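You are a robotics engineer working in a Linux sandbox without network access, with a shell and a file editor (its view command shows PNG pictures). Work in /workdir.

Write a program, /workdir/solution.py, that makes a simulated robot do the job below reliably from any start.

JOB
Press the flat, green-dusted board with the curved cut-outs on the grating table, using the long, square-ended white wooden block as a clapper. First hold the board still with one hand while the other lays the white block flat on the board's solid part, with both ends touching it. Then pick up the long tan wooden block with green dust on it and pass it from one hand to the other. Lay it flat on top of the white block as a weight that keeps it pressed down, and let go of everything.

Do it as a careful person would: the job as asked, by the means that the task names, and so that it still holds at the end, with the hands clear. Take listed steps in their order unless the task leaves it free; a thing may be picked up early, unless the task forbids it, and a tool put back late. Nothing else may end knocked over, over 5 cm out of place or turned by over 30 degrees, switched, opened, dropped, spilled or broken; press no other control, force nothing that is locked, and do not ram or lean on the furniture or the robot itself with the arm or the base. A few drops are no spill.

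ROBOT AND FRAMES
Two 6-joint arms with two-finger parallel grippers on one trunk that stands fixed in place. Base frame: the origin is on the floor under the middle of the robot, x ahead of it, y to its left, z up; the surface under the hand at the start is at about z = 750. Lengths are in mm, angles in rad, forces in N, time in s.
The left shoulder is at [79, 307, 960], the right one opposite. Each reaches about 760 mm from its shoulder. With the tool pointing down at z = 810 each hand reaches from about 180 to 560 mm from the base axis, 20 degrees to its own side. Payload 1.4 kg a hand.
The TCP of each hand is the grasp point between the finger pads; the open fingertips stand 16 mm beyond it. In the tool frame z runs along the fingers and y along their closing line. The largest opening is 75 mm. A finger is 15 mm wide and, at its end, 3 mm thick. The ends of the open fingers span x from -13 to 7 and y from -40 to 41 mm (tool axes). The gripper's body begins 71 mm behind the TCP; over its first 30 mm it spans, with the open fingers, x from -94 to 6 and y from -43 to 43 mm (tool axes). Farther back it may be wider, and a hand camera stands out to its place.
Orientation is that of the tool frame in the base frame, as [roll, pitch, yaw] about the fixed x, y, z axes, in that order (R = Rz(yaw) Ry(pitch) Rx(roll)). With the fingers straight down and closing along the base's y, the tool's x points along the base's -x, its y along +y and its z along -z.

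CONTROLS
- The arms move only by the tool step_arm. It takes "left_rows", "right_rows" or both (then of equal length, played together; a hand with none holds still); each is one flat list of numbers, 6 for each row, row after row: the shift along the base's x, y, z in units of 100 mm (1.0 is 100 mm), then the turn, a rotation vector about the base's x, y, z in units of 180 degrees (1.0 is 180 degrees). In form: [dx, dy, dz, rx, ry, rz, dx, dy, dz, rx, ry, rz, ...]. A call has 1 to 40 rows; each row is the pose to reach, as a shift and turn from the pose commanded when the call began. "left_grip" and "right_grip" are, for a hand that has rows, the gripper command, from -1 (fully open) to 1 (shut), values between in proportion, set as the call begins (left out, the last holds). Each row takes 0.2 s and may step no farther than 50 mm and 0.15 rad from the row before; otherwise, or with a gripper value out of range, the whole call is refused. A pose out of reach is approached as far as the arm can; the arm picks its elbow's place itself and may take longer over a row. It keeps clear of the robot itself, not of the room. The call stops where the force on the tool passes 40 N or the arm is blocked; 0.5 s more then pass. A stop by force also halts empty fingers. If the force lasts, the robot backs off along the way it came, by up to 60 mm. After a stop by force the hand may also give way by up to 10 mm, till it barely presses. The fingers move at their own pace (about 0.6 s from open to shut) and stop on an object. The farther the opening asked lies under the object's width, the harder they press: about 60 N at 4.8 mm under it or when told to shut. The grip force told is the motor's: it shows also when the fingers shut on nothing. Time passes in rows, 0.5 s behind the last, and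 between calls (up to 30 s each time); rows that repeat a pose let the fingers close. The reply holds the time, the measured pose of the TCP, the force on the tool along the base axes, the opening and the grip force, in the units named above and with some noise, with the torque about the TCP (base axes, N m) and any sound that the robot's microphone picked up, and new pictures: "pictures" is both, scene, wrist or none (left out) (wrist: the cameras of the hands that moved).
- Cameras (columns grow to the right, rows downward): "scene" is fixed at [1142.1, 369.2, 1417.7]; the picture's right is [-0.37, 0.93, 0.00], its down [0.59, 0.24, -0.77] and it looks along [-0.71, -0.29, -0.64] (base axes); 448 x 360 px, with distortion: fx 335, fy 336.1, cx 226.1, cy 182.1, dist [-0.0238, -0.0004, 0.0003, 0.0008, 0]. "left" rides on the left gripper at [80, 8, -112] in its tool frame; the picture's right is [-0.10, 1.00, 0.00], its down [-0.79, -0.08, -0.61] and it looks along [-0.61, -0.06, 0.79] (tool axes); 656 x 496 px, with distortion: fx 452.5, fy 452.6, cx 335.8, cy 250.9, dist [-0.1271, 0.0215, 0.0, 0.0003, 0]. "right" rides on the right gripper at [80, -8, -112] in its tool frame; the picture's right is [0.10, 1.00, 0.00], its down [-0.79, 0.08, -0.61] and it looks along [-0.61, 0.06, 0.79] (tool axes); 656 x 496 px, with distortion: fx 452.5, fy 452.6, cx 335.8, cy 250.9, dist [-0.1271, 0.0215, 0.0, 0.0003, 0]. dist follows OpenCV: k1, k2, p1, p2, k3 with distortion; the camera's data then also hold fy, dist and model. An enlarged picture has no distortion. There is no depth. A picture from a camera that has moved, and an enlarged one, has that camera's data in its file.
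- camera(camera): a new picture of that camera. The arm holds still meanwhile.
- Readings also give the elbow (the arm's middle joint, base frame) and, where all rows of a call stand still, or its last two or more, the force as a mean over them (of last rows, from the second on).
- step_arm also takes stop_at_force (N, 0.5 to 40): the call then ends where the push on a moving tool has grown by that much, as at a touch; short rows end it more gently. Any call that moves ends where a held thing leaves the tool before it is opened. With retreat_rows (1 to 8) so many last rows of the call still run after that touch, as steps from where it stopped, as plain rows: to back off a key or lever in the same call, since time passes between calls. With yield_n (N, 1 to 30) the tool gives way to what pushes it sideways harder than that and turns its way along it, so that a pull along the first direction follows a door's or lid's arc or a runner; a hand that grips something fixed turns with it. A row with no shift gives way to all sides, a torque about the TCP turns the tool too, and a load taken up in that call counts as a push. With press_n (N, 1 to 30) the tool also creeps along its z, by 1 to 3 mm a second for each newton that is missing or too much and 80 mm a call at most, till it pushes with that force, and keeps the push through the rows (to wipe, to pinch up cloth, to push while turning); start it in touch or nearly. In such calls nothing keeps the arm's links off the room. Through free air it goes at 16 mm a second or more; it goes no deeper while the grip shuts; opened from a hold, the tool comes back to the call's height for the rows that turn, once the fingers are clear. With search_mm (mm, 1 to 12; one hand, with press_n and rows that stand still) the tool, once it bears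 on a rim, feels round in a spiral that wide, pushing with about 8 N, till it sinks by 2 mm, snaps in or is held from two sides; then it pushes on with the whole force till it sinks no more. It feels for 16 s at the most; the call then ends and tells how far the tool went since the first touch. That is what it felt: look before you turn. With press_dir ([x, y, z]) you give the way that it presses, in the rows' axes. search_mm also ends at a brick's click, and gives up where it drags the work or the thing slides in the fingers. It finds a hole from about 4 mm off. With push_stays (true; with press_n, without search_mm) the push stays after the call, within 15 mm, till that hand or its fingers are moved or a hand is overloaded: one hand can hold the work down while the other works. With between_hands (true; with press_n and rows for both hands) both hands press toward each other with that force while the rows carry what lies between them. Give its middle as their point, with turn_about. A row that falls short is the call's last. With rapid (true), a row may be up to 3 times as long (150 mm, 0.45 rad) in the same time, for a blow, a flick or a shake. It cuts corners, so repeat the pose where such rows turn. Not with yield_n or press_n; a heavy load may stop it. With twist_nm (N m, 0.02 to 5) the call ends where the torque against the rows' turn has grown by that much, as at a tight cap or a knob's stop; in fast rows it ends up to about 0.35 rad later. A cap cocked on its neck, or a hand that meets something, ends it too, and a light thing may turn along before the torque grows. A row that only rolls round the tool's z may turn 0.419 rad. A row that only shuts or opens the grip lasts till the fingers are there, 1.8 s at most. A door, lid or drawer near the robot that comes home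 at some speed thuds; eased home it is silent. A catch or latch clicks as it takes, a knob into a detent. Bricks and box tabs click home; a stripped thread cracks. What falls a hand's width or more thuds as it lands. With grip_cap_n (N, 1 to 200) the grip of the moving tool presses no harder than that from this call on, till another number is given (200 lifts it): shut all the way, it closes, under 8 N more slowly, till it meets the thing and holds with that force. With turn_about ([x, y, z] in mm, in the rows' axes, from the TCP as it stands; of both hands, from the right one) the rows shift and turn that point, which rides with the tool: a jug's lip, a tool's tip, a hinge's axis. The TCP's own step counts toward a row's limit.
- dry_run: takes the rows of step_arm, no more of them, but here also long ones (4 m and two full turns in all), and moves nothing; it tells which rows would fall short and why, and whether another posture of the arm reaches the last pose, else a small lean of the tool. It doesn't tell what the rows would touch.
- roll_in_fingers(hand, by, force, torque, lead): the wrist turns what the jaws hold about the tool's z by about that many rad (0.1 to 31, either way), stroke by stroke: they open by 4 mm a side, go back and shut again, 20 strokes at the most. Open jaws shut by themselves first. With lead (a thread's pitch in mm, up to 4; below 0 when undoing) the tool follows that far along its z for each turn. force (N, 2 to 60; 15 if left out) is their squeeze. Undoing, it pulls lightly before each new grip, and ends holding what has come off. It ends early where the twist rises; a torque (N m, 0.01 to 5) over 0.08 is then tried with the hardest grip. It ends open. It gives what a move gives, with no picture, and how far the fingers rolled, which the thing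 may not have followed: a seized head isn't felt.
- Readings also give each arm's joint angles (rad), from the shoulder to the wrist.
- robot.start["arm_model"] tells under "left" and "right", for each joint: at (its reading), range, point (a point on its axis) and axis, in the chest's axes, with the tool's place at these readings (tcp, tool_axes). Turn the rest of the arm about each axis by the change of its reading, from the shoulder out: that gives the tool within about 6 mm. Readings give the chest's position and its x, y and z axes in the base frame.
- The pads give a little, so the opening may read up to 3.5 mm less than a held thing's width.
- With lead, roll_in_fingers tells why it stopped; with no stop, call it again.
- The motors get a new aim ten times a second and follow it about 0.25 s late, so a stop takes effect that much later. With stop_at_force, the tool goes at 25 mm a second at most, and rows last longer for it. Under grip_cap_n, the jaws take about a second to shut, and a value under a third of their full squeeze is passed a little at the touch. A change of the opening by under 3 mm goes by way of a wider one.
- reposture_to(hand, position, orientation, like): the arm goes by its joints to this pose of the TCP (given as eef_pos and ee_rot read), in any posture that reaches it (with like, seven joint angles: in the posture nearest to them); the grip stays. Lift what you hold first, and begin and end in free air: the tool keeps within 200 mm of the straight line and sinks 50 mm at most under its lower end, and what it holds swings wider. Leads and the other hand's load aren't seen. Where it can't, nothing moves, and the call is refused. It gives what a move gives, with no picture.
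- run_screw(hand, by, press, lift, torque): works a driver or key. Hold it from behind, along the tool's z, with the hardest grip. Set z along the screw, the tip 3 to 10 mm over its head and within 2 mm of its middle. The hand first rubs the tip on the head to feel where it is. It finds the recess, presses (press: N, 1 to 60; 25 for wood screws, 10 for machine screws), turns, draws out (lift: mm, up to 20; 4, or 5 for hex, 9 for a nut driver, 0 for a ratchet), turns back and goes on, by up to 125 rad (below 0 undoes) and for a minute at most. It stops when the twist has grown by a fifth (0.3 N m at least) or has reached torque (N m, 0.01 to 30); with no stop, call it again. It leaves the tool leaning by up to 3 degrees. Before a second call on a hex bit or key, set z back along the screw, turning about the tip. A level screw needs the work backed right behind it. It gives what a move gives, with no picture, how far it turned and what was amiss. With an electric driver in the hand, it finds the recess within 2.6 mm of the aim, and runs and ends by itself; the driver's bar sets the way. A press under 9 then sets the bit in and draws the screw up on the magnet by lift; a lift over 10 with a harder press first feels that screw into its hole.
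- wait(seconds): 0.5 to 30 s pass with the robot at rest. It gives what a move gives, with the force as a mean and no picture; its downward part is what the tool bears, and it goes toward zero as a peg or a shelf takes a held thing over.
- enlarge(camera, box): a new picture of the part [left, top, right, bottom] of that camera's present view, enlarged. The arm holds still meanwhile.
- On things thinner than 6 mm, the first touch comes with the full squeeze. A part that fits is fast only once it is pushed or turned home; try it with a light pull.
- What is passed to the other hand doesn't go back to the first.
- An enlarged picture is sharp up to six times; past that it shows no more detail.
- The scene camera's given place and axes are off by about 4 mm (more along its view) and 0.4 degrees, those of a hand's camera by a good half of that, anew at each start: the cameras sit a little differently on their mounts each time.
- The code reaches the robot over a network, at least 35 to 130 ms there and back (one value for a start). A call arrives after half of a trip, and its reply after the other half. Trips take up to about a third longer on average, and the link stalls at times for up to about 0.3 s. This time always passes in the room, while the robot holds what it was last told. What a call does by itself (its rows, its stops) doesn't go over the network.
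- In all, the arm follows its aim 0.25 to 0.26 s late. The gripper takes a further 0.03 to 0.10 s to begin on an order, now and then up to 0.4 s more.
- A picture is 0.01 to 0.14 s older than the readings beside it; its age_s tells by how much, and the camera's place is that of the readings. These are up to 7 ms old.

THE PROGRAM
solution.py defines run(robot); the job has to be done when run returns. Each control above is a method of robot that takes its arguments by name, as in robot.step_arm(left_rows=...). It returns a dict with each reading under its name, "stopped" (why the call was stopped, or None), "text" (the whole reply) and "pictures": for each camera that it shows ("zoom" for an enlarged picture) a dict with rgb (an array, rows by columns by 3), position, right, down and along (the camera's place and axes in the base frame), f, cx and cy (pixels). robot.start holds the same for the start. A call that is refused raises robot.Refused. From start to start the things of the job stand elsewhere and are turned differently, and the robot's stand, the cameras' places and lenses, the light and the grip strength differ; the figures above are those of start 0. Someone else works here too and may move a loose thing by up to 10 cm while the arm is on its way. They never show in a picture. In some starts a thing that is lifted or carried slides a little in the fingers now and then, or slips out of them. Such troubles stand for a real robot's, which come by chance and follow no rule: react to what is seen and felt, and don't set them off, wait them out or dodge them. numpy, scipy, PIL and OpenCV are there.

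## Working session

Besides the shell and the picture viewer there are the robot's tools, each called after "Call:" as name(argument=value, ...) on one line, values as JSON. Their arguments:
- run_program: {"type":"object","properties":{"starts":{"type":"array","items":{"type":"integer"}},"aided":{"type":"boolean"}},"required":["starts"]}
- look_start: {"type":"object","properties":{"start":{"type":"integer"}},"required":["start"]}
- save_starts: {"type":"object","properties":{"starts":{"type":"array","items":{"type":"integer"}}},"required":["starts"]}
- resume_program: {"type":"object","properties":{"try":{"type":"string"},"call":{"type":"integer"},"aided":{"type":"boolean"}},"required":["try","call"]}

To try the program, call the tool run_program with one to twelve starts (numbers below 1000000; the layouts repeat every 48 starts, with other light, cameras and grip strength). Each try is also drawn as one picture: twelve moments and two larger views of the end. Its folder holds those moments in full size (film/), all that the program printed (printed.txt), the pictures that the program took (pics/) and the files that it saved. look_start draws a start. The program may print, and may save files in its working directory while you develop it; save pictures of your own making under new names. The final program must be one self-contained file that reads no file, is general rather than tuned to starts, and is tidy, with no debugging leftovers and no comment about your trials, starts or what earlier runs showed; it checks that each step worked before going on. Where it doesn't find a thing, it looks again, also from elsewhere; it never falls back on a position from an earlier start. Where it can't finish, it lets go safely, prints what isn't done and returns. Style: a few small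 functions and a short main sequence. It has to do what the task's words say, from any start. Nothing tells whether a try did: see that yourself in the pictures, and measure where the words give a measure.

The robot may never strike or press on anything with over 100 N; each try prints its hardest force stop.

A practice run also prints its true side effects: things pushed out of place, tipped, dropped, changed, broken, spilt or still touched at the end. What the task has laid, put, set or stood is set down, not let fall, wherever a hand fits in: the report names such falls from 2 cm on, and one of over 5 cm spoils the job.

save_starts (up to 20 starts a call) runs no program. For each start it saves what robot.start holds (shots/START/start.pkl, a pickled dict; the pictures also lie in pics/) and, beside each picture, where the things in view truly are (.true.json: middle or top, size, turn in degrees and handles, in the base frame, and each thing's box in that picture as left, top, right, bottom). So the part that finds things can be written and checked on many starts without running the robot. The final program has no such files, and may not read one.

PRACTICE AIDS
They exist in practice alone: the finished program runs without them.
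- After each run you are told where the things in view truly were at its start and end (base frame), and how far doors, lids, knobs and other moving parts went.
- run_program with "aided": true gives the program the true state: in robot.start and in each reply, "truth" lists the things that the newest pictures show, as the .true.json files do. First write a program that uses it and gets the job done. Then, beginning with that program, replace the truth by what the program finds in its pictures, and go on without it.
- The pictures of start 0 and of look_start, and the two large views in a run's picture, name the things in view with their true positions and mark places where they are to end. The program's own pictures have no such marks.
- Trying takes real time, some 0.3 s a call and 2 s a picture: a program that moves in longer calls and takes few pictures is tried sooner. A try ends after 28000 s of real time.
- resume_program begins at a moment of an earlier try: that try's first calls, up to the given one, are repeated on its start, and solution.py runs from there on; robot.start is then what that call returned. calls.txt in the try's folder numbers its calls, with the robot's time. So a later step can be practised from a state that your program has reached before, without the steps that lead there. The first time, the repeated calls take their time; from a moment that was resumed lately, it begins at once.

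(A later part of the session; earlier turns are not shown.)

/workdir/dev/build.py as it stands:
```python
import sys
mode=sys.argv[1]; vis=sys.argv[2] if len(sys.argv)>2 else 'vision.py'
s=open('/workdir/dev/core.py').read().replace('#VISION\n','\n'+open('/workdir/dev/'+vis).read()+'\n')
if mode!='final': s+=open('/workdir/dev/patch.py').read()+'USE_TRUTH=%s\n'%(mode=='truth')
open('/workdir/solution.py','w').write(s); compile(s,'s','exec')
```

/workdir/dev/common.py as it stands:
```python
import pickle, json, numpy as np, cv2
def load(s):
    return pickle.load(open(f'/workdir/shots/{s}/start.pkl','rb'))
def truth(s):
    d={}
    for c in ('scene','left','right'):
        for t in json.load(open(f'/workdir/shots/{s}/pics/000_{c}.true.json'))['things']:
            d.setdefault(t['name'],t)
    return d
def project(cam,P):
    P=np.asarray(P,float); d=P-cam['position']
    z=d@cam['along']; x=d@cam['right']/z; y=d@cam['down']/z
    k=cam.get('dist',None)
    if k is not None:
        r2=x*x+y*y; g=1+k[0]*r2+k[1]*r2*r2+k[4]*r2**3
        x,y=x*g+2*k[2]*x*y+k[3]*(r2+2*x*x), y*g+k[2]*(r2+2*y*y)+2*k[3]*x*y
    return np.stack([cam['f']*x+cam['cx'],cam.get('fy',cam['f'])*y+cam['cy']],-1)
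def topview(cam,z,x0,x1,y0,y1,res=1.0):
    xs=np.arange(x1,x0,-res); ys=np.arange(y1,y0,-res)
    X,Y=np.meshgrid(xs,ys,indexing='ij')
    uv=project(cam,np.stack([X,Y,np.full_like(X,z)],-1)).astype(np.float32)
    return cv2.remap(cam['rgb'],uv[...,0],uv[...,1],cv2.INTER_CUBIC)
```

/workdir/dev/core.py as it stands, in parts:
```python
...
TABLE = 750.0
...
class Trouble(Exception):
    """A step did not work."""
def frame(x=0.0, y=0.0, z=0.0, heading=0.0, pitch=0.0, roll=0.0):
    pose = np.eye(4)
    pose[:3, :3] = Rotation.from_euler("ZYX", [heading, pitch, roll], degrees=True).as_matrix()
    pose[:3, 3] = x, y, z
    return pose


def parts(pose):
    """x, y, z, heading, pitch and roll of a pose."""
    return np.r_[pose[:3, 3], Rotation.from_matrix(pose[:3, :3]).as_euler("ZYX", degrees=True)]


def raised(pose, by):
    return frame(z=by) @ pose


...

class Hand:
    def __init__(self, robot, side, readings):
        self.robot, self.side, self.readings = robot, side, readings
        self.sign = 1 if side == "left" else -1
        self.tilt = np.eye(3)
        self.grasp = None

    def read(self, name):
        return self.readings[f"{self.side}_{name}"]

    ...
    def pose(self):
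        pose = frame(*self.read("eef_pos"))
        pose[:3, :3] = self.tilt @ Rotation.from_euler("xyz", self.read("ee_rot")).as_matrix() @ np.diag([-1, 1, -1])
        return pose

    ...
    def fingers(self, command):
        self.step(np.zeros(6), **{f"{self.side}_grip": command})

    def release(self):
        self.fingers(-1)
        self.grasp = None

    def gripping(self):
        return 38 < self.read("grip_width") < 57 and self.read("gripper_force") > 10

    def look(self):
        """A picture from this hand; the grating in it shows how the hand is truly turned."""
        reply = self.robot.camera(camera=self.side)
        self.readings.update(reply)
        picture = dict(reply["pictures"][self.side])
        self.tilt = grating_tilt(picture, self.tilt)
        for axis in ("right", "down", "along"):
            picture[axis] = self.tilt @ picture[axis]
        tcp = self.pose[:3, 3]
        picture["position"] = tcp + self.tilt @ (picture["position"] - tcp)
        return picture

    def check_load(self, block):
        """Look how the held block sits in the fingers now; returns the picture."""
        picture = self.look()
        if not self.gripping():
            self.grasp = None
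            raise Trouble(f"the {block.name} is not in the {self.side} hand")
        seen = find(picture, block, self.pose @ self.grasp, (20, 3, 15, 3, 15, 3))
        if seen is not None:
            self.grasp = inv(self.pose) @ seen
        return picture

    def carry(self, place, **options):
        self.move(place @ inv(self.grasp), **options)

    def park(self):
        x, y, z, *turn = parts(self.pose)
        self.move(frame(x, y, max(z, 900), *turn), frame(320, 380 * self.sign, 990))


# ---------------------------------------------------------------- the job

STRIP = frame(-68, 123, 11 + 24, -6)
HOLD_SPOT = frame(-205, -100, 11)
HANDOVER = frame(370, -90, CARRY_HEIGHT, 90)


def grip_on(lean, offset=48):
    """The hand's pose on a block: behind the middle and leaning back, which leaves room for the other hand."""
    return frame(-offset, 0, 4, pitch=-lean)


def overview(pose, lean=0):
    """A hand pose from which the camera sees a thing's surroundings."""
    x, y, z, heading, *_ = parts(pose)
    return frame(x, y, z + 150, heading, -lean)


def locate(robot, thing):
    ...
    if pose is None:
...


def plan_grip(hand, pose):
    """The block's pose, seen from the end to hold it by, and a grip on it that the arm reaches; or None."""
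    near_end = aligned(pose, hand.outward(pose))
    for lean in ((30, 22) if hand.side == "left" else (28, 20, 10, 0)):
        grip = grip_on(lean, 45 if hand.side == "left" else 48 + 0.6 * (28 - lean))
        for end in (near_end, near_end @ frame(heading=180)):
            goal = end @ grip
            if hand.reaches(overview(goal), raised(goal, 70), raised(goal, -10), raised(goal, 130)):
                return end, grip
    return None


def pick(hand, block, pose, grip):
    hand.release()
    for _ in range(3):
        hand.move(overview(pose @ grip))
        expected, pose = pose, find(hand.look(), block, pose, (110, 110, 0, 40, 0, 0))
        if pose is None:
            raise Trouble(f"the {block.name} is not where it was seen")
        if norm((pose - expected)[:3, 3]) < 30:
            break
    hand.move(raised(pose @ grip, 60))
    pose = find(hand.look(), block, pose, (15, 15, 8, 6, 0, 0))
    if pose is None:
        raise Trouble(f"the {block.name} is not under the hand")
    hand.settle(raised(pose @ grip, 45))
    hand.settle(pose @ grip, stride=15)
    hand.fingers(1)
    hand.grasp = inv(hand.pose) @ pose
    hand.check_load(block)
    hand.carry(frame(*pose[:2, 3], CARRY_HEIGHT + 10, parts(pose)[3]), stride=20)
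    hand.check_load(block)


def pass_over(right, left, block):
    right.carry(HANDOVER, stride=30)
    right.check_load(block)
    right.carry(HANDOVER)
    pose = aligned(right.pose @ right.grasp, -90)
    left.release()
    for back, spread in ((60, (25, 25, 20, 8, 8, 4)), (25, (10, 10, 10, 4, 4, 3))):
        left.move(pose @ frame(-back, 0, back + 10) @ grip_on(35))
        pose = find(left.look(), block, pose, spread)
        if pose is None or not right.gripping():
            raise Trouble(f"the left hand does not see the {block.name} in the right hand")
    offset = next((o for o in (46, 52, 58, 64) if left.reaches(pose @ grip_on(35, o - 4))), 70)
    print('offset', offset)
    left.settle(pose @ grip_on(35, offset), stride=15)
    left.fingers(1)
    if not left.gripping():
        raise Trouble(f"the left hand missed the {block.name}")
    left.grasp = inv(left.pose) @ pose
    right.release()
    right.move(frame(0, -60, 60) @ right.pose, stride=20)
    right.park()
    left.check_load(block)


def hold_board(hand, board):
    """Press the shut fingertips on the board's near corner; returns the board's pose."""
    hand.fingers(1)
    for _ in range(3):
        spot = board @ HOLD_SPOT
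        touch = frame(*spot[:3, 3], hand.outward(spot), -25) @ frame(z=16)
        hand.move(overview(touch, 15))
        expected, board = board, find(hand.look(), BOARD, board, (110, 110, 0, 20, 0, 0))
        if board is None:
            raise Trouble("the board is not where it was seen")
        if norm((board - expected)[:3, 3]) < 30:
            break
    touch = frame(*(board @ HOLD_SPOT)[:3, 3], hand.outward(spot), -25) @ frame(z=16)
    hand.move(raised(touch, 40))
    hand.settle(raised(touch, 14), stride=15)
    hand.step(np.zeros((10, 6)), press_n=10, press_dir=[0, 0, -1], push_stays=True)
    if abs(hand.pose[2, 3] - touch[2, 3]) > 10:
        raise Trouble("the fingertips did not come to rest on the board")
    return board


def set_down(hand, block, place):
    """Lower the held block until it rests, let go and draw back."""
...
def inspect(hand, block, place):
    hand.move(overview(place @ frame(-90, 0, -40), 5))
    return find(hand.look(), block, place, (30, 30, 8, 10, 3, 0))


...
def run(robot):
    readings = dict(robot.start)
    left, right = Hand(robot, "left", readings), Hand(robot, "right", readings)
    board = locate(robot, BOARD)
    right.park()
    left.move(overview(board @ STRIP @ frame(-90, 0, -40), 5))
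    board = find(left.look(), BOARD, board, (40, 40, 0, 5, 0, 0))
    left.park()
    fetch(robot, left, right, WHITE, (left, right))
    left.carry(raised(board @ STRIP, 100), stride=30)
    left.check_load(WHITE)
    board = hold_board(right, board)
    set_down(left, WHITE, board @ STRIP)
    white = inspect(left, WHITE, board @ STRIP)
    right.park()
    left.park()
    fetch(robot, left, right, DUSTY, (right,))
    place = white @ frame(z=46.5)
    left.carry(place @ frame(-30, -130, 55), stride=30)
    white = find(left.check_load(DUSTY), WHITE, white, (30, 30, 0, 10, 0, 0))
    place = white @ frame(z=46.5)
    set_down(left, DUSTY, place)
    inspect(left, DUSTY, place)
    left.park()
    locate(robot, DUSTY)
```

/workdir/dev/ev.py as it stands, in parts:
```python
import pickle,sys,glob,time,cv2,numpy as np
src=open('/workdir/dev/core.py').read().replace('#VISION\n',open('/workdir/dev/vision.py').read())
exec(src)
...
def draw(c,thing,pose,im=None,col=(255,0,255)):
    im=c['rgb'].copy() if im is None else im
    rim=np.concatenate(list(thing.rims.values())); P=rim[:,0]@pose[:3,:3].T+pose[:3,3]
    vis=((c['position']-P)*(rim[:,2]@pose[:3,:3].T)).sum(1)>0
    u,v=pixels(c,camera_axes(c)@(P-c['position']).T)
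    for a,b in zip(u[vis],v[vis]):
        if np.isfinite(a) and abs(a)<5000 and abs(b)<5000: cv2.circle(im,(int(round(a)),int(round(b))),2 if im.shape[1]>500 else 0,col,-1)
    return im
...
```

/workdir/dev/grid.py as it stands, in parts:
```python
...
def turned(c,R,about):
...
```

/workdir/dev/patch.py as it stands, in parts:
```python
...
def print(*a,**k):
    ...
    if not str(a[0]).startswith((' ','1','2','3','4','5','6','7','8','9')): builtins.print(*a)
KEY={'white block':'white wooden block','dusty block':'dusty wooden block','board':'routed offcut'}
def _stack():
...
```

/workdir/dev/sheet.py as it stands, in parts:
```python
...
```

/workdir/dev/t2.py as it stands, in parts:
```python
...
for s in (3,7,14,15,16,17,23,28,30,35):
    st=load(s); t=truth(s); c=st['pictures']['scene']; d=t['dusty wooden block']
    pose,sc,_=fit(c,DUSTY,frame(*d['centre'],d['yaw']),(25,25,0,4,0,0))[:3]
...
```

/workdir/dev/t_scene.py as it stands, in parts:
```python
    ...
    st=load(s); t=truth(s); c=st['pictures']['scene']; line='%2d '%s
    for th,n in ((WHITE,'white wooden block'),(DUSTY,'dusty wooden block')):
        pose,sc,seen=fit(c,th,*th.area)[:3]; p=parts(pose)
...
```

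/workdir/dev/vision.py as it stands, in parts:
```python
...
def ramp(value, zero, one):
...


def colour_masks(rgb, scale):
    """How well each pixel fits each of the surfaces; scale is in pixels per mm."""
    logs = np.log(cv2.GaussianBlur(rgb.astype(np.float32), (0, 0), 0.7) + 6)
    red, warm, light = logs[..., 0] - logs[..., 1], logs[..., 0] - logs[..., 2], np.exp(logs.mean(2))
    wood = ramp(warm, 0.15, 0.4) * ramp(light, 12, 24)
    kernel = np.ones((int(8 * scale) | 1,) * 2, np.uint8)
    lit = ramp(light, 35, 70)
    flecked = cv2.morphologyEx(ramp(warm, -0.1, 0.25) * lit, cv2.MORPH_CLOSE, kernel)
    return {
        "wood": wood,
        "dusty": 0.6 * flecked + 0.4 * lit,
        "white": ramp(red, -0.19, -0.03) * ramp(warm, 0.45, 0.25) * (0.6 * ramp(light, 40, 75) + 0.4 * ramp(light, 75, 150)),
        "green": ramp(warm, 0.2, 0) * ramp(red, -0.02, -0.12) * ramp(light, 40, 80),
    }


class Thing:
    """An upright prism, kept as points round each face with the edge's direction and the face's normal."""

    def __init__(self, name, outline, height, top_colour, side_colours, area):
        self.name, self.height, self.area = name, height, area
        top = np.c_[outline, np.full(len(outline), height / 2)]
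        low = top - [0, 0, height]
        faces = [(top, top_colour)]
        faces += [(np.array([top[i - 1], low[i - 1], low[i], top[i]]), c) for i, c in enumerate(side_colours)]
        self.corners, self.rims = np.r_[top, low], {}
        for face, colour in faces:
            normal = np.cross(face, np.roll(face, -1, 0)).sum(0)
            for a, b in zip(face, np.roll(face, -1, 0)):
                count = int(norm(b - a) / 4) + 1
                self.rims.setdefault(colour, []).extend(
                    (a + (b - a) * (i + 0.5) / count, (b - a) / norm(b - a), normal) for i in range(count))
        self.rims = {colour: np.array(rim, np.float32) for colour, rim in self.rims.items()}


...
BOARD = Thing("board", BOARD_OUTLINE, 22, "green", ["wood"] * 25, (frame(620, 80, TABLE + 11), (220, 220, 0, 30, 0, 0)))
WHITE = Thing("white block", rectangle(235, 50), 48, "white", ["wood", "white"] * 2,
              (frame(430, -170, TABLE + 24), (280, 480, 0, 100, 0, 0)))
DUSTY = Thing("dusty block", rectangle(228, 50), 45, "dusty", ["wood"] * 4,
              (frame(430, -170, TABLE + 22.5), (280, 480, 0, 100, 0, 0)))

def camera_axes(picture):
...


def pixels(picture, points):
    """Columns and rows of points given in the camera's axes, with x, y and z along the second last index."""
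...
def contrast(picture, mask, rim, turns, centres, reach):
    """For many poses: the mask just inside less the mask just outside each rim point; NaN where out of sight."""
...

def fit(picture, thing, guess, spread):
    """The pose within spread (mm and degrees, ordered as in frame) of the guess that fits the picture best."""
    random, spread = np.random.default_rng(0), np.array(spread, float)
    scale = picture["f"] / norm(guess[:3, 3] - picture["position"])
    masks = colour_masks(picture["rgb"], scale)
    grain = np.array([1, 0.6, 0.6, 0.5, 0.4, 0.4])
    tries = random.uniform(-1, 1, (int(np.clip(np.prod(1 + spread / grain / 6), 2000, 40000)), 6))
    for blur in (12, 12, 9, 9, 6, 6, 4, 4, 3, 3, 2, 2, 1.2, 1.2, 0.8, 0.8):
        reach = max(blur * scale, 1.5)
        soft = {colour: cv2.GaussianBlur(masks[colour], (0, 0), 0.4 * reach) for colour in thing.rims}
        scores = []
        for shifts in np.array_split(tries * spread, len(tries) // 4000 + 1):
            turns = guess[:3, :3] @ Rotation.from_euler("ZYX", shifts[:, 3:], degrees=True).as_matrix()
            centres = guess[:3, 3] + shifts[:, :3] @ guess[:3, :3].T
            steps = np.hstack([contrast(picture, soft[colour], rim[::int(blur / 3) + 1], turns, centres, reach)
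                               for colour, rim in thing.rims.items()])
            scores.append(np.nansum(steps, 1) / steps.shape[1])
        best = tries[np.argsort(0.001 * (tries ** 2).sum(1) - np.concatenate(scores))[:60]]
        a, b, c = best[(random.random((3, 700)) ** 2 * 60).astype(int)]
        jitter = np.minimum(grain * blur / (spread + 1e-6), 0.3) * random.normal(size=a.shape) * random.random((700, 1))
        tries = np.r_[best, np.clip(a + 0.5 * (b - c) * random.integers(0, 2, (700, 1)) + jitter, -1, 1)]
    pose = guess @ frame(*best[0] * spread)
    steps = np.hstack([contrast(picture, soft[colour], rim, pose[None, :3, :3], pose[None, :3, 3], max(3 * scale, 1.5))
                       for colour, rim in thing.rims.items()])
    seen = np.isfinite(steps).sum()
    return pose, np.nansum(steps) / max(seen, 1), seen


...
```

View /workdir/dev/a.png

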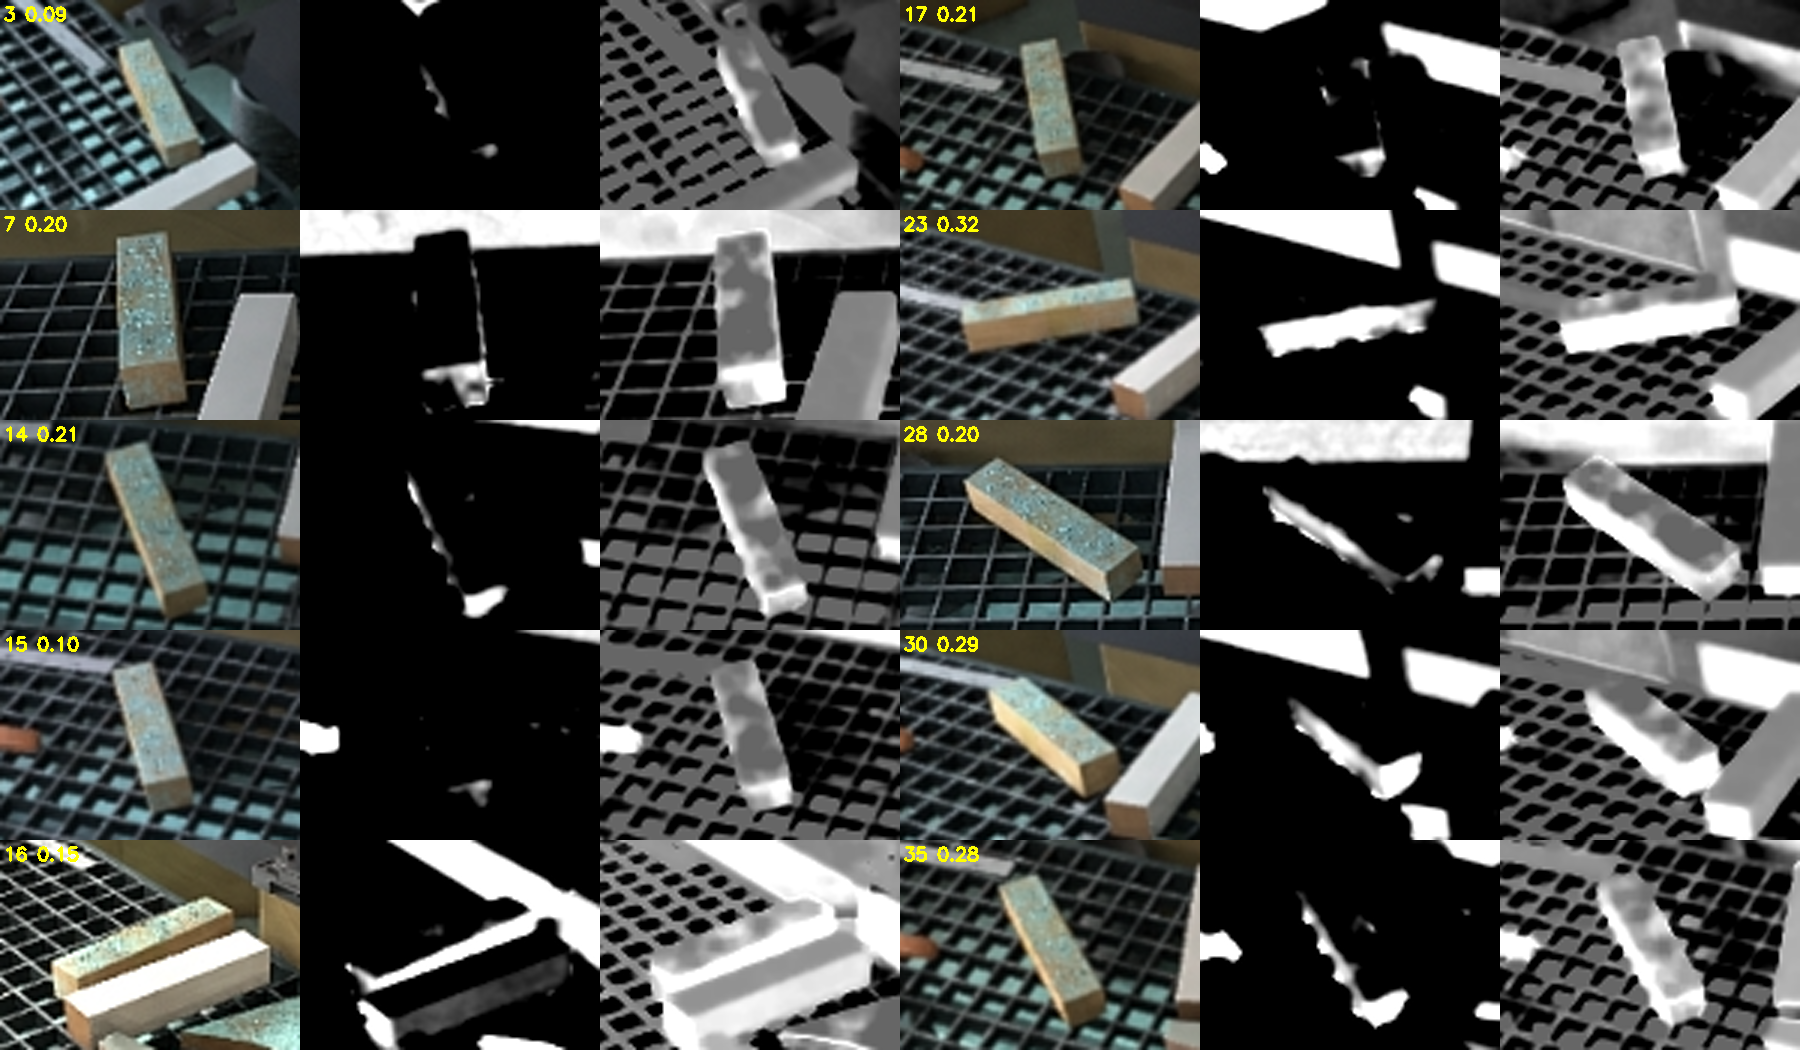

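```bash
cd /workdir/dev; cat > t3.py <<'E'
from ev import *
from common import load,truth
import matplotlib; matplotlib.use('Agg'); import matplotlib.pyplot as plt
def feats(rgb,blur=0.7):
    logs=np.log(cv2.GaussianBlur(rgb.astype(np.float32),(0,0),blur)+6)
    return np.dstack([logs[...,0]-logs[...,1],logs[...,1]-logs[...,2],logs.mean(2)])
def cast(F):
    x=F[::3,::3].reshape(-1,3); x=x[(x[:,2]>np.log(30))&(x[:,2]<np.log(245)),:2]; m=np.zeros(2)
    for w in (.1,.08,.06,.05,.05,.05,.05):
        k=np.exp(-.5*((x-m)**2).sum(1)/w**2); m=k@x/k.sum()
    return m
def faces(c,th,pose,F):
    out={}
    L,W=th.corners[0,:2]; H=th.height/2; g=np.linspace(-.6,.6,7); a,b=[v.ravel() for v in np.meshgrid(g,g)]; o=np.ones_like(a)
    for n,P,N in (('top',np.c_[a*L,b*W,o*H],(0,0,1)),('side',np.c_[a*L,o*W,b*H],(0,1,0)),('side',np.c_[a*L,-o*W,b*H],(0,-1,0)),('end',np.c_[o*L,a*W,b*H],(1,0,0)),('end',np.c_[-o*L,a*W,b*H],(-1,0,0))):
        P=P@pose[:3,:3].T+pose[:3,3]; d=c['position']-P.mean(0)
        if d@pose[:3,:3]@N/norm(d)<.3: continue
        u,v=pixels(c,camera_axes(c)@(P-c['position']).T); ok=(u>0)&(v>0)&(u<F.shape[1]-1)&(v<F.shape[0]-1)
        if ok.sum()>20: out[n]=np.median(F[v[ok].round().astype(int),u[ok].round().astype(int)],0)
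    return out
D={}; C=[]
for s in range(48):
    st=load(s); t=truth(s); c=st['pictures']['scene']; F=feats(c['rgb'],1.2); m=cast(F); C.append(m)
    w=t['white wooden block']; pw=fit(c,WHITE,frame(*w['centre'],w['yaw']),(35,25,0,3,0,0))[0]; off=pw[:3,3]-w['centre']
    for th,n in ((WHITE,'white wooden block'),(DUSTY,'dusty wooden block')):
        for k,v in faces(c,th,frame(*(t[n]['centre']+off),t[n]['yaw']),F).items(): D.setdefault(n[:5]+k,[]).append(np.r_[v,m])
    b=np.array(t['routed offcut']['centre'])+off; P=b+np.array([(x,y,11) for x in (-200,-100,0) for y in (115,125,135)])
    u,v=pixels(c,camera_axes(c)@(P-c['position']).T); D.setdefault('board',[]).append(np.r_[np.median(F[v.round().astype(int).clip(0,359),u.round().astype(int).clip(0,447)],0),m])
fig,ax=plt.subplots(1,3,figsize=(17,6))
for k,v in D.items():
    v=np.array(v); ax[0].scatter(v[:,0],v[:,1],label=k,s=14); ax[1].scatter(v[:,0]-v[:,3],v[:,1]-v[:,4],s=14); ax[2].scatter(v[:,0]+v[:,1]-v[:,3]-v[:,4],np.exp(v[:,2]),s=14)
    print(k,v[:,:2].mean(0).round(2),v[:,:2].std(0).round(3),'wb',(v[:,:2]-v[:,3:]).mean(0).round(2),(v[:,:2]-v[:,3:]).std(0).round(3))
ax[0].legend(); [a.grid() for a in ax]; plt.tight_layout(); plt.savefig('a.png',dpi=90); print(np.mean(C,0),np.std(C,0))
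E
python3 t3.py
```

```text
Traceback (most recent call last):
  File "/workdir/dev/t3.py", line 3, in <module>
    import matplotlib; matplotlib.use('Agg'); import matplotlib.pyplot as plt
    ^^^^^^^^^^^^^^^^^
ModuleNotFoundError: No module named 'matplotlib'
```

View /workdir/dev/a.png

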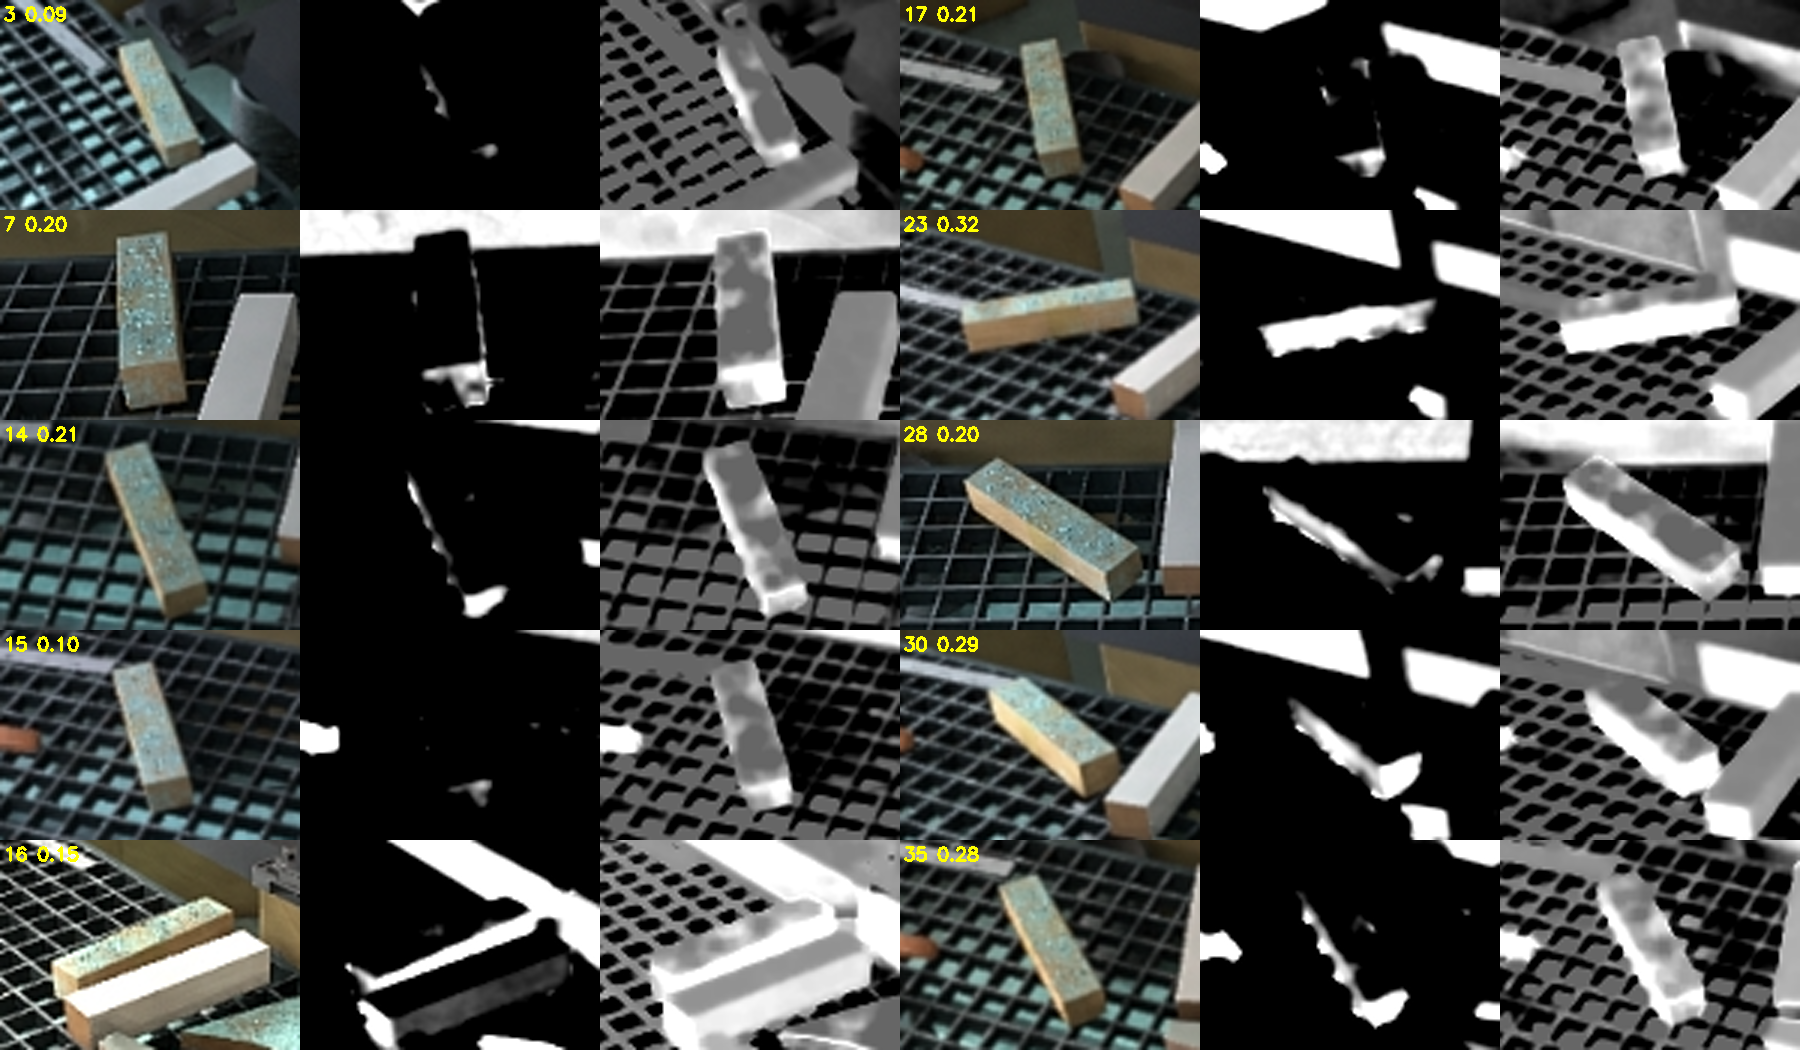

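```bash
cd /workdir/dev; python3 - <<'E'
s=open('t3.py').read()
s=s.replace("import matplotlib; matplotlib.use('Agg'); import matplotlib.pyplot as plt\n","")
s=s[:s.index('fig,ax')]+'''for k,v in D.items():
    v=np.array(v); w=v[:,:2]-v[:,3:]
    print(k.ljust(10),len(v),v[:,:2].mean(0).round(2),v[:,:2].std(0).round(3),'wb',w.mean(0).round(2),w.std(0).round(3),w.min(0).round(2),w.max(0).round(2),'light',np.exp(np.percentile(v[:,2],[0,50,100])).round())
print(np.mean(C,0),np.std(C,0))
'''
open('t3.py','w').write(s)
E
python3 t3.py
```

```text
whitetop   48 [0.01 0.02] [0.024 0.025] wb [ 0.12 -0.01] [0.041 0.022] [ 0.04 -0.06] [0.19 0.03] light [147. 191. 259.]
whiteside  34 [0.03 0.07] [0.027 0.04 ] wb [0.12 0.03] [0.036 0.046] [ 0.06 -0.07] [0.19 0.1 ] light [ 77. 108. 251.]
whiteend   41 [0.23 0.28] [0.032 0.039] wb [0.34 0.25] [0.04  0.036] [0.27 0.15] [0.42 0.34] light [ 39.  80. 142.]
dustytop   48 [-0.09  0.09] [0.031 0.027] wb [0.01 0.05] [0.042 0.025] [-0.07 -0.  ] [0.1 0.1] light [118. 160. 211.]
dustyend   30 [0.1  0.25] [0.062 0.079] wb [0.22 0.22] [0.063 0.076] [0.1 0.1] [0.33 0.34] light [ 60.  90. 214.]
board      48 [-0.26  0.02] [0.027 0.026] wb [-0.16 -0.01] [0.039 0.023] [-0.23 -0.07] [-0.09  0.03] light [105. 146. 215.]
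dustyside  33 [0.16 0.33] [0.033 0.059] wb [0.26 0.3 ] [0.045 0.063] [0.11 0.06] [0.33 0.4 ] light [ 48.  83. 173.]
[-0.10826779  0.03293037] [0.04347385 0.0315287 ]
```

```bash
cd /workdir/dev; python3 - <<'E'
s=open('vision.py').read()
a=s.index('def colour_masks'); b=s.index('class Thing')
s=s[:a]+'''def tints(rgb, blur):
    """Warmth (red over blue), greenness and brightness of the blurred picture."""
    red, green, blue = cv2.split(np.log(cv2.GaussianBlur(rgb.astype(np.float32), (0, 0), blur) + 6))
    return red - blue, 2 * green - red - blue, np.exp((red + green + blue) / 3)


def colour_masks(rgb, scale):
    """How well each pixel fits each kind of surface; scale is in pixels per mm."""
    warm, green, light = tints(rgb, 0.7)
    mean_warm, mean_green, _ = tints(rgb, max(2 * scale, 0.7))
    lit = 0.5 * ramp(light, 30, 60) + 0.5 * ramp(light, 60, 130)
    return {
        "wood": ramp(warm, 0.08, 0.3) * ramp(light, 12, 24),
        "white": lit * ramp(green, 0.18, 0.09) * ramp(warm, 0.4, 0.22) * ramp(warm, -0.25, -0.13),
        "dusty": lit * ramp(mean_green, 0.04, 0.12) * ramp(mean_warm, -0.24, -0.08) * ramp(mean_warm, 0.6, 0.3),
        "green": ramp(light, 40, 80) * ramp(green, 0.1, 0.2) * ramp(warm, 0.15, -0.05),
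    }


'''+s[b:]
s=s.replace("(frame(430, -170, TABLE + 24), (280, 480,","(frame(450, -170, TABLE + 24), (250, 480,").replace("(frame(430, -170, TABLE + 22.5), (280, 480,","(frame(450, -170, TABLE + 22.5), (250, 480,")
open('vision.py','w').write(s)
E
cat > t_scene.py <<'E'
import os; os.environ['OMP_NUM_THREADS']=os.environ['OPENBLAS_NUM_THREADS']='1'
from ev import *
from common import load,truth
from multiprocessing import Pool
cv2.setNumThreads(1)
def one(s):
    st=load(s); t=truth(s); c=st['pictures']['scene']; out=[]
    for th,n in ((WHITE,'white wooden block'),(DUSTY,'dusty wooden block')):
        pose,sc,seen=fit(c,th,*th.area)[:3]; p=parts(pose)
        e=p[:3]-t[n]['centre']; y=(p[3]-t[n]['yaw']+90)%180-90; bad=np.hypot(*e[:2])>32 or abs(y)>8
        c2=dict(c,rgb=c['rgb'].copy()); u,v=pixels(c,camera_axes(c)@((th.corners*[1.05,1.3,1.3])@pose[:3,:3].T+pose[:3,3]-c['position']).T)
        cv2.fillConvexPoly(c2['rgb'],cv2.convexHull(np.c_[u,v].round().astype(np.int32)),(20,20,20))
        p2,s2=fit(c2,th,*th.area)[:2]; out.append((sc,s2,bad,parts(p2)[:2].round()))
    return out
R=Pool(2).map(one,range(48))
for k in (0,1):
    sc=np.array([r[k][0] for r in R]); s2=np.array([r[k][1] for r in R])
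    print('bad',[(s,round(float(r[k][0]),2)) for s,r in enumerate(R) if r[k][2]],'true',np.sort(sc)[[0,1,2,5,24]].round(2),'false',np.sort(s2)[[24,42,45,46,47]].round(2))
    print([(int(s),round(float(sc[s]),2),round(float(s2[s]),2),R[s][k][3].tolist()) for s in np.argsort(sc-s2)[:5]])
E
time python3 t_scene.py
```

```text
bad [] true [0.33 0.35 0.35 0.39 0.44] false [0.18 0.23 0.25 0.27 0.3 ]
[(15, 0.42, 0.27, [504.0, -345.0]), (9, 0.33, 0.18, [454.0, 101.0]), (5, 0.48, 0.3, [345.0, -296.0]), (2, 0.39, 0.2, [390.0, -611.0]), (44, 0.37, 0.18, [528.0, 41.0])]
bad [(7, 0.21)] true [0.21 0.21 0.3  0.42 0.56] false [0.25 0.31 0.35 0.36 0.42]
[(7, 0.21, 0.42, [365.0, -270.0]), (15, 0.21, 0.19, [224.0, -289.0]), (16, 0.42, 0.34, [420.0, 252.0]), (37, 0.4, 0.28, [588.0, 41.0]), (17, 0.37, 0.24, [496.0, 36.0])]
real	2m38.558s
user	4m38.807s
sys	0m28.902s
```

```bash
cd /workdir/dev; python3 - <<'E'
s=open('vision.py').read()
a=s.index('def fit(')
s=s[:a]+'''def silhouette(picture, pose, corners):
    """The outline, in the picture, of the convex body with these corners."""
    points = np.asarray(corners) @ pose[:3, :3].T + pose[:3, 3] - picture["position"]
    outline = np.column_stack(pixels(picture, camera_axes(picture) @ points.T))
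    return cv2.convexHull(np.nan_to_num(outline).clip(-5000, 5000).astype(np.int32))


def clear_view(picture):
    """1 where the picture shows the room, NaN where the gripper or its load is in the way."""
    clear = np.ones(picture["rgb"].shape[:2], np.float32)
    for outline in picture.get("hidden", ()):
        cv2.fillConvexPoly(clear, outline, np.nan)
    return clear


def fit(picture, thing, guess, spread):
    """The pose within spread of the guess (in mm and degrees, as in frame) that fits best, and how well."""
    random, spread = np.random.default_rng(0), np.array(spread, float)
    scale = picture["f"] / norm(guess[:3, 3] - picture["position"])
    masks, clear = colour_masks(picture["rgb"], scale), clear_view(picture)
    grain = np.array([1, 0.6, 0.6, 0.5, 0.4, 0.4])
    tries = random.uniform(-1, 1, (int(np.clip(np.prod(1 + spread / grain / 5), 2000, 40000)), 6))
    for blur in (12, 10, 8, 6, 5, 4, 3, 3, 2, 2, 1.5, 1.2, 1, 0.8, 0.8):
        reach = max(blur * scale, 1.5)
        soft = {colour: cv2.GaussianBlur(masks[colour], (0, 0), 0.4 * reach) * clear for colour in thing.rims}
        scores = []
        for shifts in np.array_split(tries * spread, len(tries) // 4000 + 1):
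            turns = guess[:3, :3] @ Rotation.from_euler("ZYX", shifts[:, 3:], degrees=True).as_matrix()
            centres = guess[:3, 3] + shifts[:, :3] @ guess[:3, :3].T
            steps = np.hstack([contrast(picture, soft[colour], rim[::int(blur / 3) + 1], turns, centres, reach)
                               for colour, rim in thing.rims.items()])
            scores.append(np.nansum(steps, 1) / steps.shape[1])
        tries = tries[np.argsort(0.001 * (tries ** 2).sum(1) - np.concatenate(scores))][:2000]
        distinct = np.unique(np.round(tries * spread / (grain * blur ** 2 / 3)), axis=0, return_index=True)[1]
        best = tries[np.sort(distinct)[:int(20 * blur) + 20]]
        a, b, c = best[(random.random((3, 800)) ** 2 * len(best)).astype(int)]
        jitter = np.minimum(grain * blur / (spread + 1e-6), 0.3) * random.normal(size=a.shape) * random.random((800, 1))
        tries = np.r_[best, np.clip(a + 0.5 * (b - c) * random.integers(0, 2, (800, 1)) + jitter, -1, 1)]
    pose = guess @ frame(*best[0] * spread)
    steps = np.hstack([contrast(picture, soft[colour], rim, pose[None, :3, :3], pose[None, :3, 3], max(3 * scale, 1.5))
                       for colour, rim in thing.rims.items()])
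    seen = np.isfinite(steps).sum()
    return pose, np.nansum(steps) / max(seen, 60), seen


def find(picture, thing, guess, spread):
    pose, score, seen = fit(picture, thing, guess, spread)
    print('      score %.2f %d' % (score, seen))
    return pose if score > 0.15 else None


def rays(picture, points):
    lens = np.array([[picture["f"], 0, picture["cx"]], [0, picture["fy"], picture["cy"]], [0, 0, 1]])
    flat = cv2.undistortPoints(points.astype(float).reshape(-1, 1, 2), lens, np.array(picture["dist"]))[:, 0]
    directions = np.c_[flat, np.ones(len(flat))] @ camera_axes(picture)
    return directions / norm(directions, axis=1, keepdims=True)


def grating_tilt(picture):
    """The small turn that makes the grating's bars run along x and y; None if too few of them are seen."""
    grey = (16 * np.sqrt(cv2.cvtColor(picture["rgb"], cv2.COLOR_RGB2GRAY).astype(float))).astype(np.uint8)
    lines = cv2.createLineSegmentDetector().detect(grey)[0].reshape(-1, 2, 2)
    length = norm(lines[:, 0] - lines[:, 1], axis=1)
    u, v = lines.mean(1).astype(int).T
    clear = cv2.blur(np.isnan(clear_view(picture)).astype(np.float32), (17, 17))[v, u] < 0.01
    first, last = rays(picture, lines[:, 0]), rays(picture, lines[:, 1])
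    keep = clear & (length > 12) & (first[:, 2] < -0.15)
    planes, middles, length = np.cross(first, last)[keep], (first + last)[keep] / 2, length[keep]
    planes /= norm(planes, axis=1, keepdims=True)
    turn, each = np.eye(3), np.arange(len(planes))
    for tolerance in np.radians([6, 5, 4, 3, 3, 2, 2, 1.5, 1, 1, 0.7, 0.7, 0.5, 0.5]):
        normals, lever = planes @ turn.T, np.sqrt(1 - (middles @ turn.T)[:, :2] ** 2)
        axis = np.argmin(abs(normals[:, :2] / lever), axis=1)
        miss = (normals[:, :2] / lever)[each, axis]
        slope = np.cross(normals, np.eye(3)[axis]) / lever[each, axis, None]
        weighted = slope.T * np.minimum(length, 40) / (1 + (miss / tolerance) ** 2) ** 2
        turn = Rotation.from_rotvec(-np.linalg.solve(weighted @ slope + np.eye(3), weighted @ miss)).as_matrix() @ turn
    quality = np.linalg.eigvalsh(weighted @ slope)[0]
    print('      tilt', np.degrees(Rotation.from_matrix(turn).as_rotvec()).round(1), round(quality))
    return turn if quality > 100 else None
'''
s=s.replace("count = int(norm(b - a) / 4) + 1","count = int(norm(b - a) / spacing) + 1").replace("self.corners, self.rims = np.r_[top, low], {}","self.corners, self.rims = np.r_[top, low], {}\n        spacing = norm(top - np.roll(top, 1, 0), axis=1).sum() / 160")
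open('vision.py','w').write(s)
s=open('core.py').read()
a=s.index('    def look(self):'); b=s.index('    def carry(')
s=s[:a]+'''    def look(self):
        """A picture from this hand; the grating in it shows how the hand is truly turned."""
        reply = self.robot.camera(camera=self.side)
        self.readings.update(reply)
        picture, half = dict(reply["pictures"][self.side]), self.read("grip_width") / 2
        pose = self.pose
        pose[:3, :3] = self.tilt.T @ pose[:3, :3]
        picture["hidden"] = [silhouette(picture, pose, BODY)]
        picture["hidden"] += [silhouette(picture, pose, (FINGER + (0, half, 0)) * (1, s, 1)) for s in (1, -1)]
        if self.load:
            picture["hidden"].append(silhouette(picture, pose @ self.grasp, self.load.corners * 1.05))
        tilt = grating_tilt(picture)
        if tilt is not None:
            self.tilt = tilt
        for axis in ("right", "down", "along"):
            picture[axis] = self.tilt @ picture[axis]
        picture["position"] = pose[:3, 3] + self.tilt @ (picture["position"] - pose[:3, 3])
        return picture

    def take(self, block, pose):
        """Shut the fingers on a block, which they centre and square up."""
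        self.fingers(1)
        along, _, up, _, pitch, _ = parts(inv(self.pose) @ pose)
        self.load, self.grasp = block, frame(along, 0, up, pitch=pitch)
        self.check_load()

    def check_load(self):
        """Look how the held block sits in the fingers now; returns the picture."""
        picture, block = self.look(), self.load
        if not self.gripping():
            self.load = None
            raise Trouble(f"the {block.name} is not in the {self.side} hand")
        along, _, up, _, pitch, _ = parts(self.grasp)
        guess = self.pose @ frame(along, 0, up, pitch=pitch)
        seen = find(dict(picture, hidden=picture["hidden"][:1]), block, guess, (20, 5, 18, 2, 15, 2))
        if seen is not None:
            self.grasp = inv(self.pose) @ seen
        print('      grasp', parts(inv(self.grasp)).round(1))
        return picture

'''+s[b:]
s=s.replace("class Hand:",'''BODY = [(x, y, z) for x in (-6, 94) for y in (-60, 60) for z in (68, 100)]
FINGER = np.array([(-7, 0, -16), (13, 4, -16), (-12, 0, 65), (-12, 23, 65), (90, 0, 71), (90, 23, 71)])


class Hand:''')
s=s.replace("        self.grasp = None\n\n    def read","        self.load, self.grasp = None, None\n\n    def read").replace("        self.fingers(-1)\n        self.grasp = None","        self.fingers(-1)\n        self.load = None")
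s=s.replace("check_load(block)","check_load()").replace("check_load(WHITE)","check_load()").replace("check_load(DUSTY)","check_load()")
s=s.replace('''    hand.fingers(1)
    hand.grasp = inv(hand.pose) @ pose
    hand.check_load()
''','''    hand.take(block, pose)
''')
s=s.replace('''    left.fingers(1)
    if not left.gripping():
        raise Trouble(f"the left hand missed the {block.name}")
    left.grasp = inv(left.pose) @ pose
''','''    left.take(block, pose)
''')
s=s.replace("def overview(pose, lean=0):","def overview(pose, lean=15):")
s=s.replace("overview(goal), raised(goal, 70), raised(goal, -10), raised(goal, 130)","raised(goal, 120), raised(goal, -10)")
s=s.replace("grip_on(35","grip_on(30").replace("(46, 52, 58, 64)","(46, 50, 54, 58, 64)")
s=s.replace("frame(-90, 0, -40), 5)","frame(-90, 0, -20), 12)")
s=s.replace("board = find(left.look(), BOARD, board, (40, 40, 0, 5, 0, 0))","board = find(left.look(), BOARD, board, (40, 40, 12, 5, 0, 0))")
s=s.replace("BOARD, board, (110, 110, 0, 20, 0, 0))","BOARD, board, (110, 110, 12, 20, 0, 0))")
s=s.replace("block, pose, (110, 110, 0, 40, 0, 0))","block, pose, (110, 110, 10, 40, 0, 0))").replace("(15, 15, 8, 6, 0, 0)","(20, 15, 12, 6, 0, 0)")
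s=s.replace('''    left.carry(raised(board @ STRIP, 100), stride=30)
    left.check_load()
    board = hold_board(right, board)
    set_down(left, WHITE, board @ STRIP)
    white = inspect(left, WHITE, board @ STRIP)
''','''    left.carry(board @ STRIP @ frame(-30, 70, 110, pitch=12), stride=30)
    hold_board(right, board)
    find(left.check_load(), BOARD, board, (40, 40, 12, 5, 0, 0))
    set_down(left, WHITE, board @ STRIP)
    white = inspect(left, WHITE, board @ STRIP)
''')
s=s.replace('''    left.carry(place @ frame(-30, -130, 55), stride=30)
    white = find(left.check_load(), WHITE, white, (30, 30, 0, 10, 0, 0))
    place = white @ frame(z=46.5)
''','''    left.carry(place @ frame(-50, -120, 70, pitch=10), stride=30)
    find(left.check_load(), WHITE, white, (30, 30, 10, 10, 0, 0))
''')
s=s.replace('''    return find(hand.look(), block, place, (30, 30, 8, 10, 3, 0))''','''    picture = hand.look()
    find(picture, BOARD, place @ inv(STRIP) @ frame(z=0 if block is WHITE else -46.5), (30, 30, 12, 8, 0, 0))
    return find(picture, block, place, (30, 30, 12, 10, 0, 0))''')
s=s.replace("    left.park()\n    locate(robot, DUSTY)\n","    left.park()\n").replace("> 10:\n        raise Trouble(\"the fingertips","> 14:\n        raise Trouble(\"the fingertips")
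open('core.py','w').write(s)
E
python3 build.py vision; time python3 t_scene.py
```

```text
bad [] true [0.33 0.35 0.35 0.39 0.44] false [0.2  0.25 0.28 0.28 0.3 ]
[(8, 0.35, 0.26, [523.0, -650.0]), (9, 0.33, 0.23, [281.0, -420.0]), (27, 0.41, 0.28, [700.0, -229.0]), (15, 0.42, 0.28, [504.0, -345.0]), (44, 0.37, 0.23, [641.0, -494.0])]
bad [] true [0.21 0.3  0.37 0.42 0.56] false [0.27 0.31 0.34 0.36 0.36]
[(15, 0.21, 0.2, [224.0, -289.0]), (16, 0.42, 0.34, [420.0, 252.0]), (17, 0.37, 0.28, [507.0, 37.0]), (37, 0.4, 0.31, [544.0, 267.0]), (3, 0.3, 0.16, [499.0, -88.0])]
real	3m23.655s
user	5m59.346s
sys	0m39.242s
```

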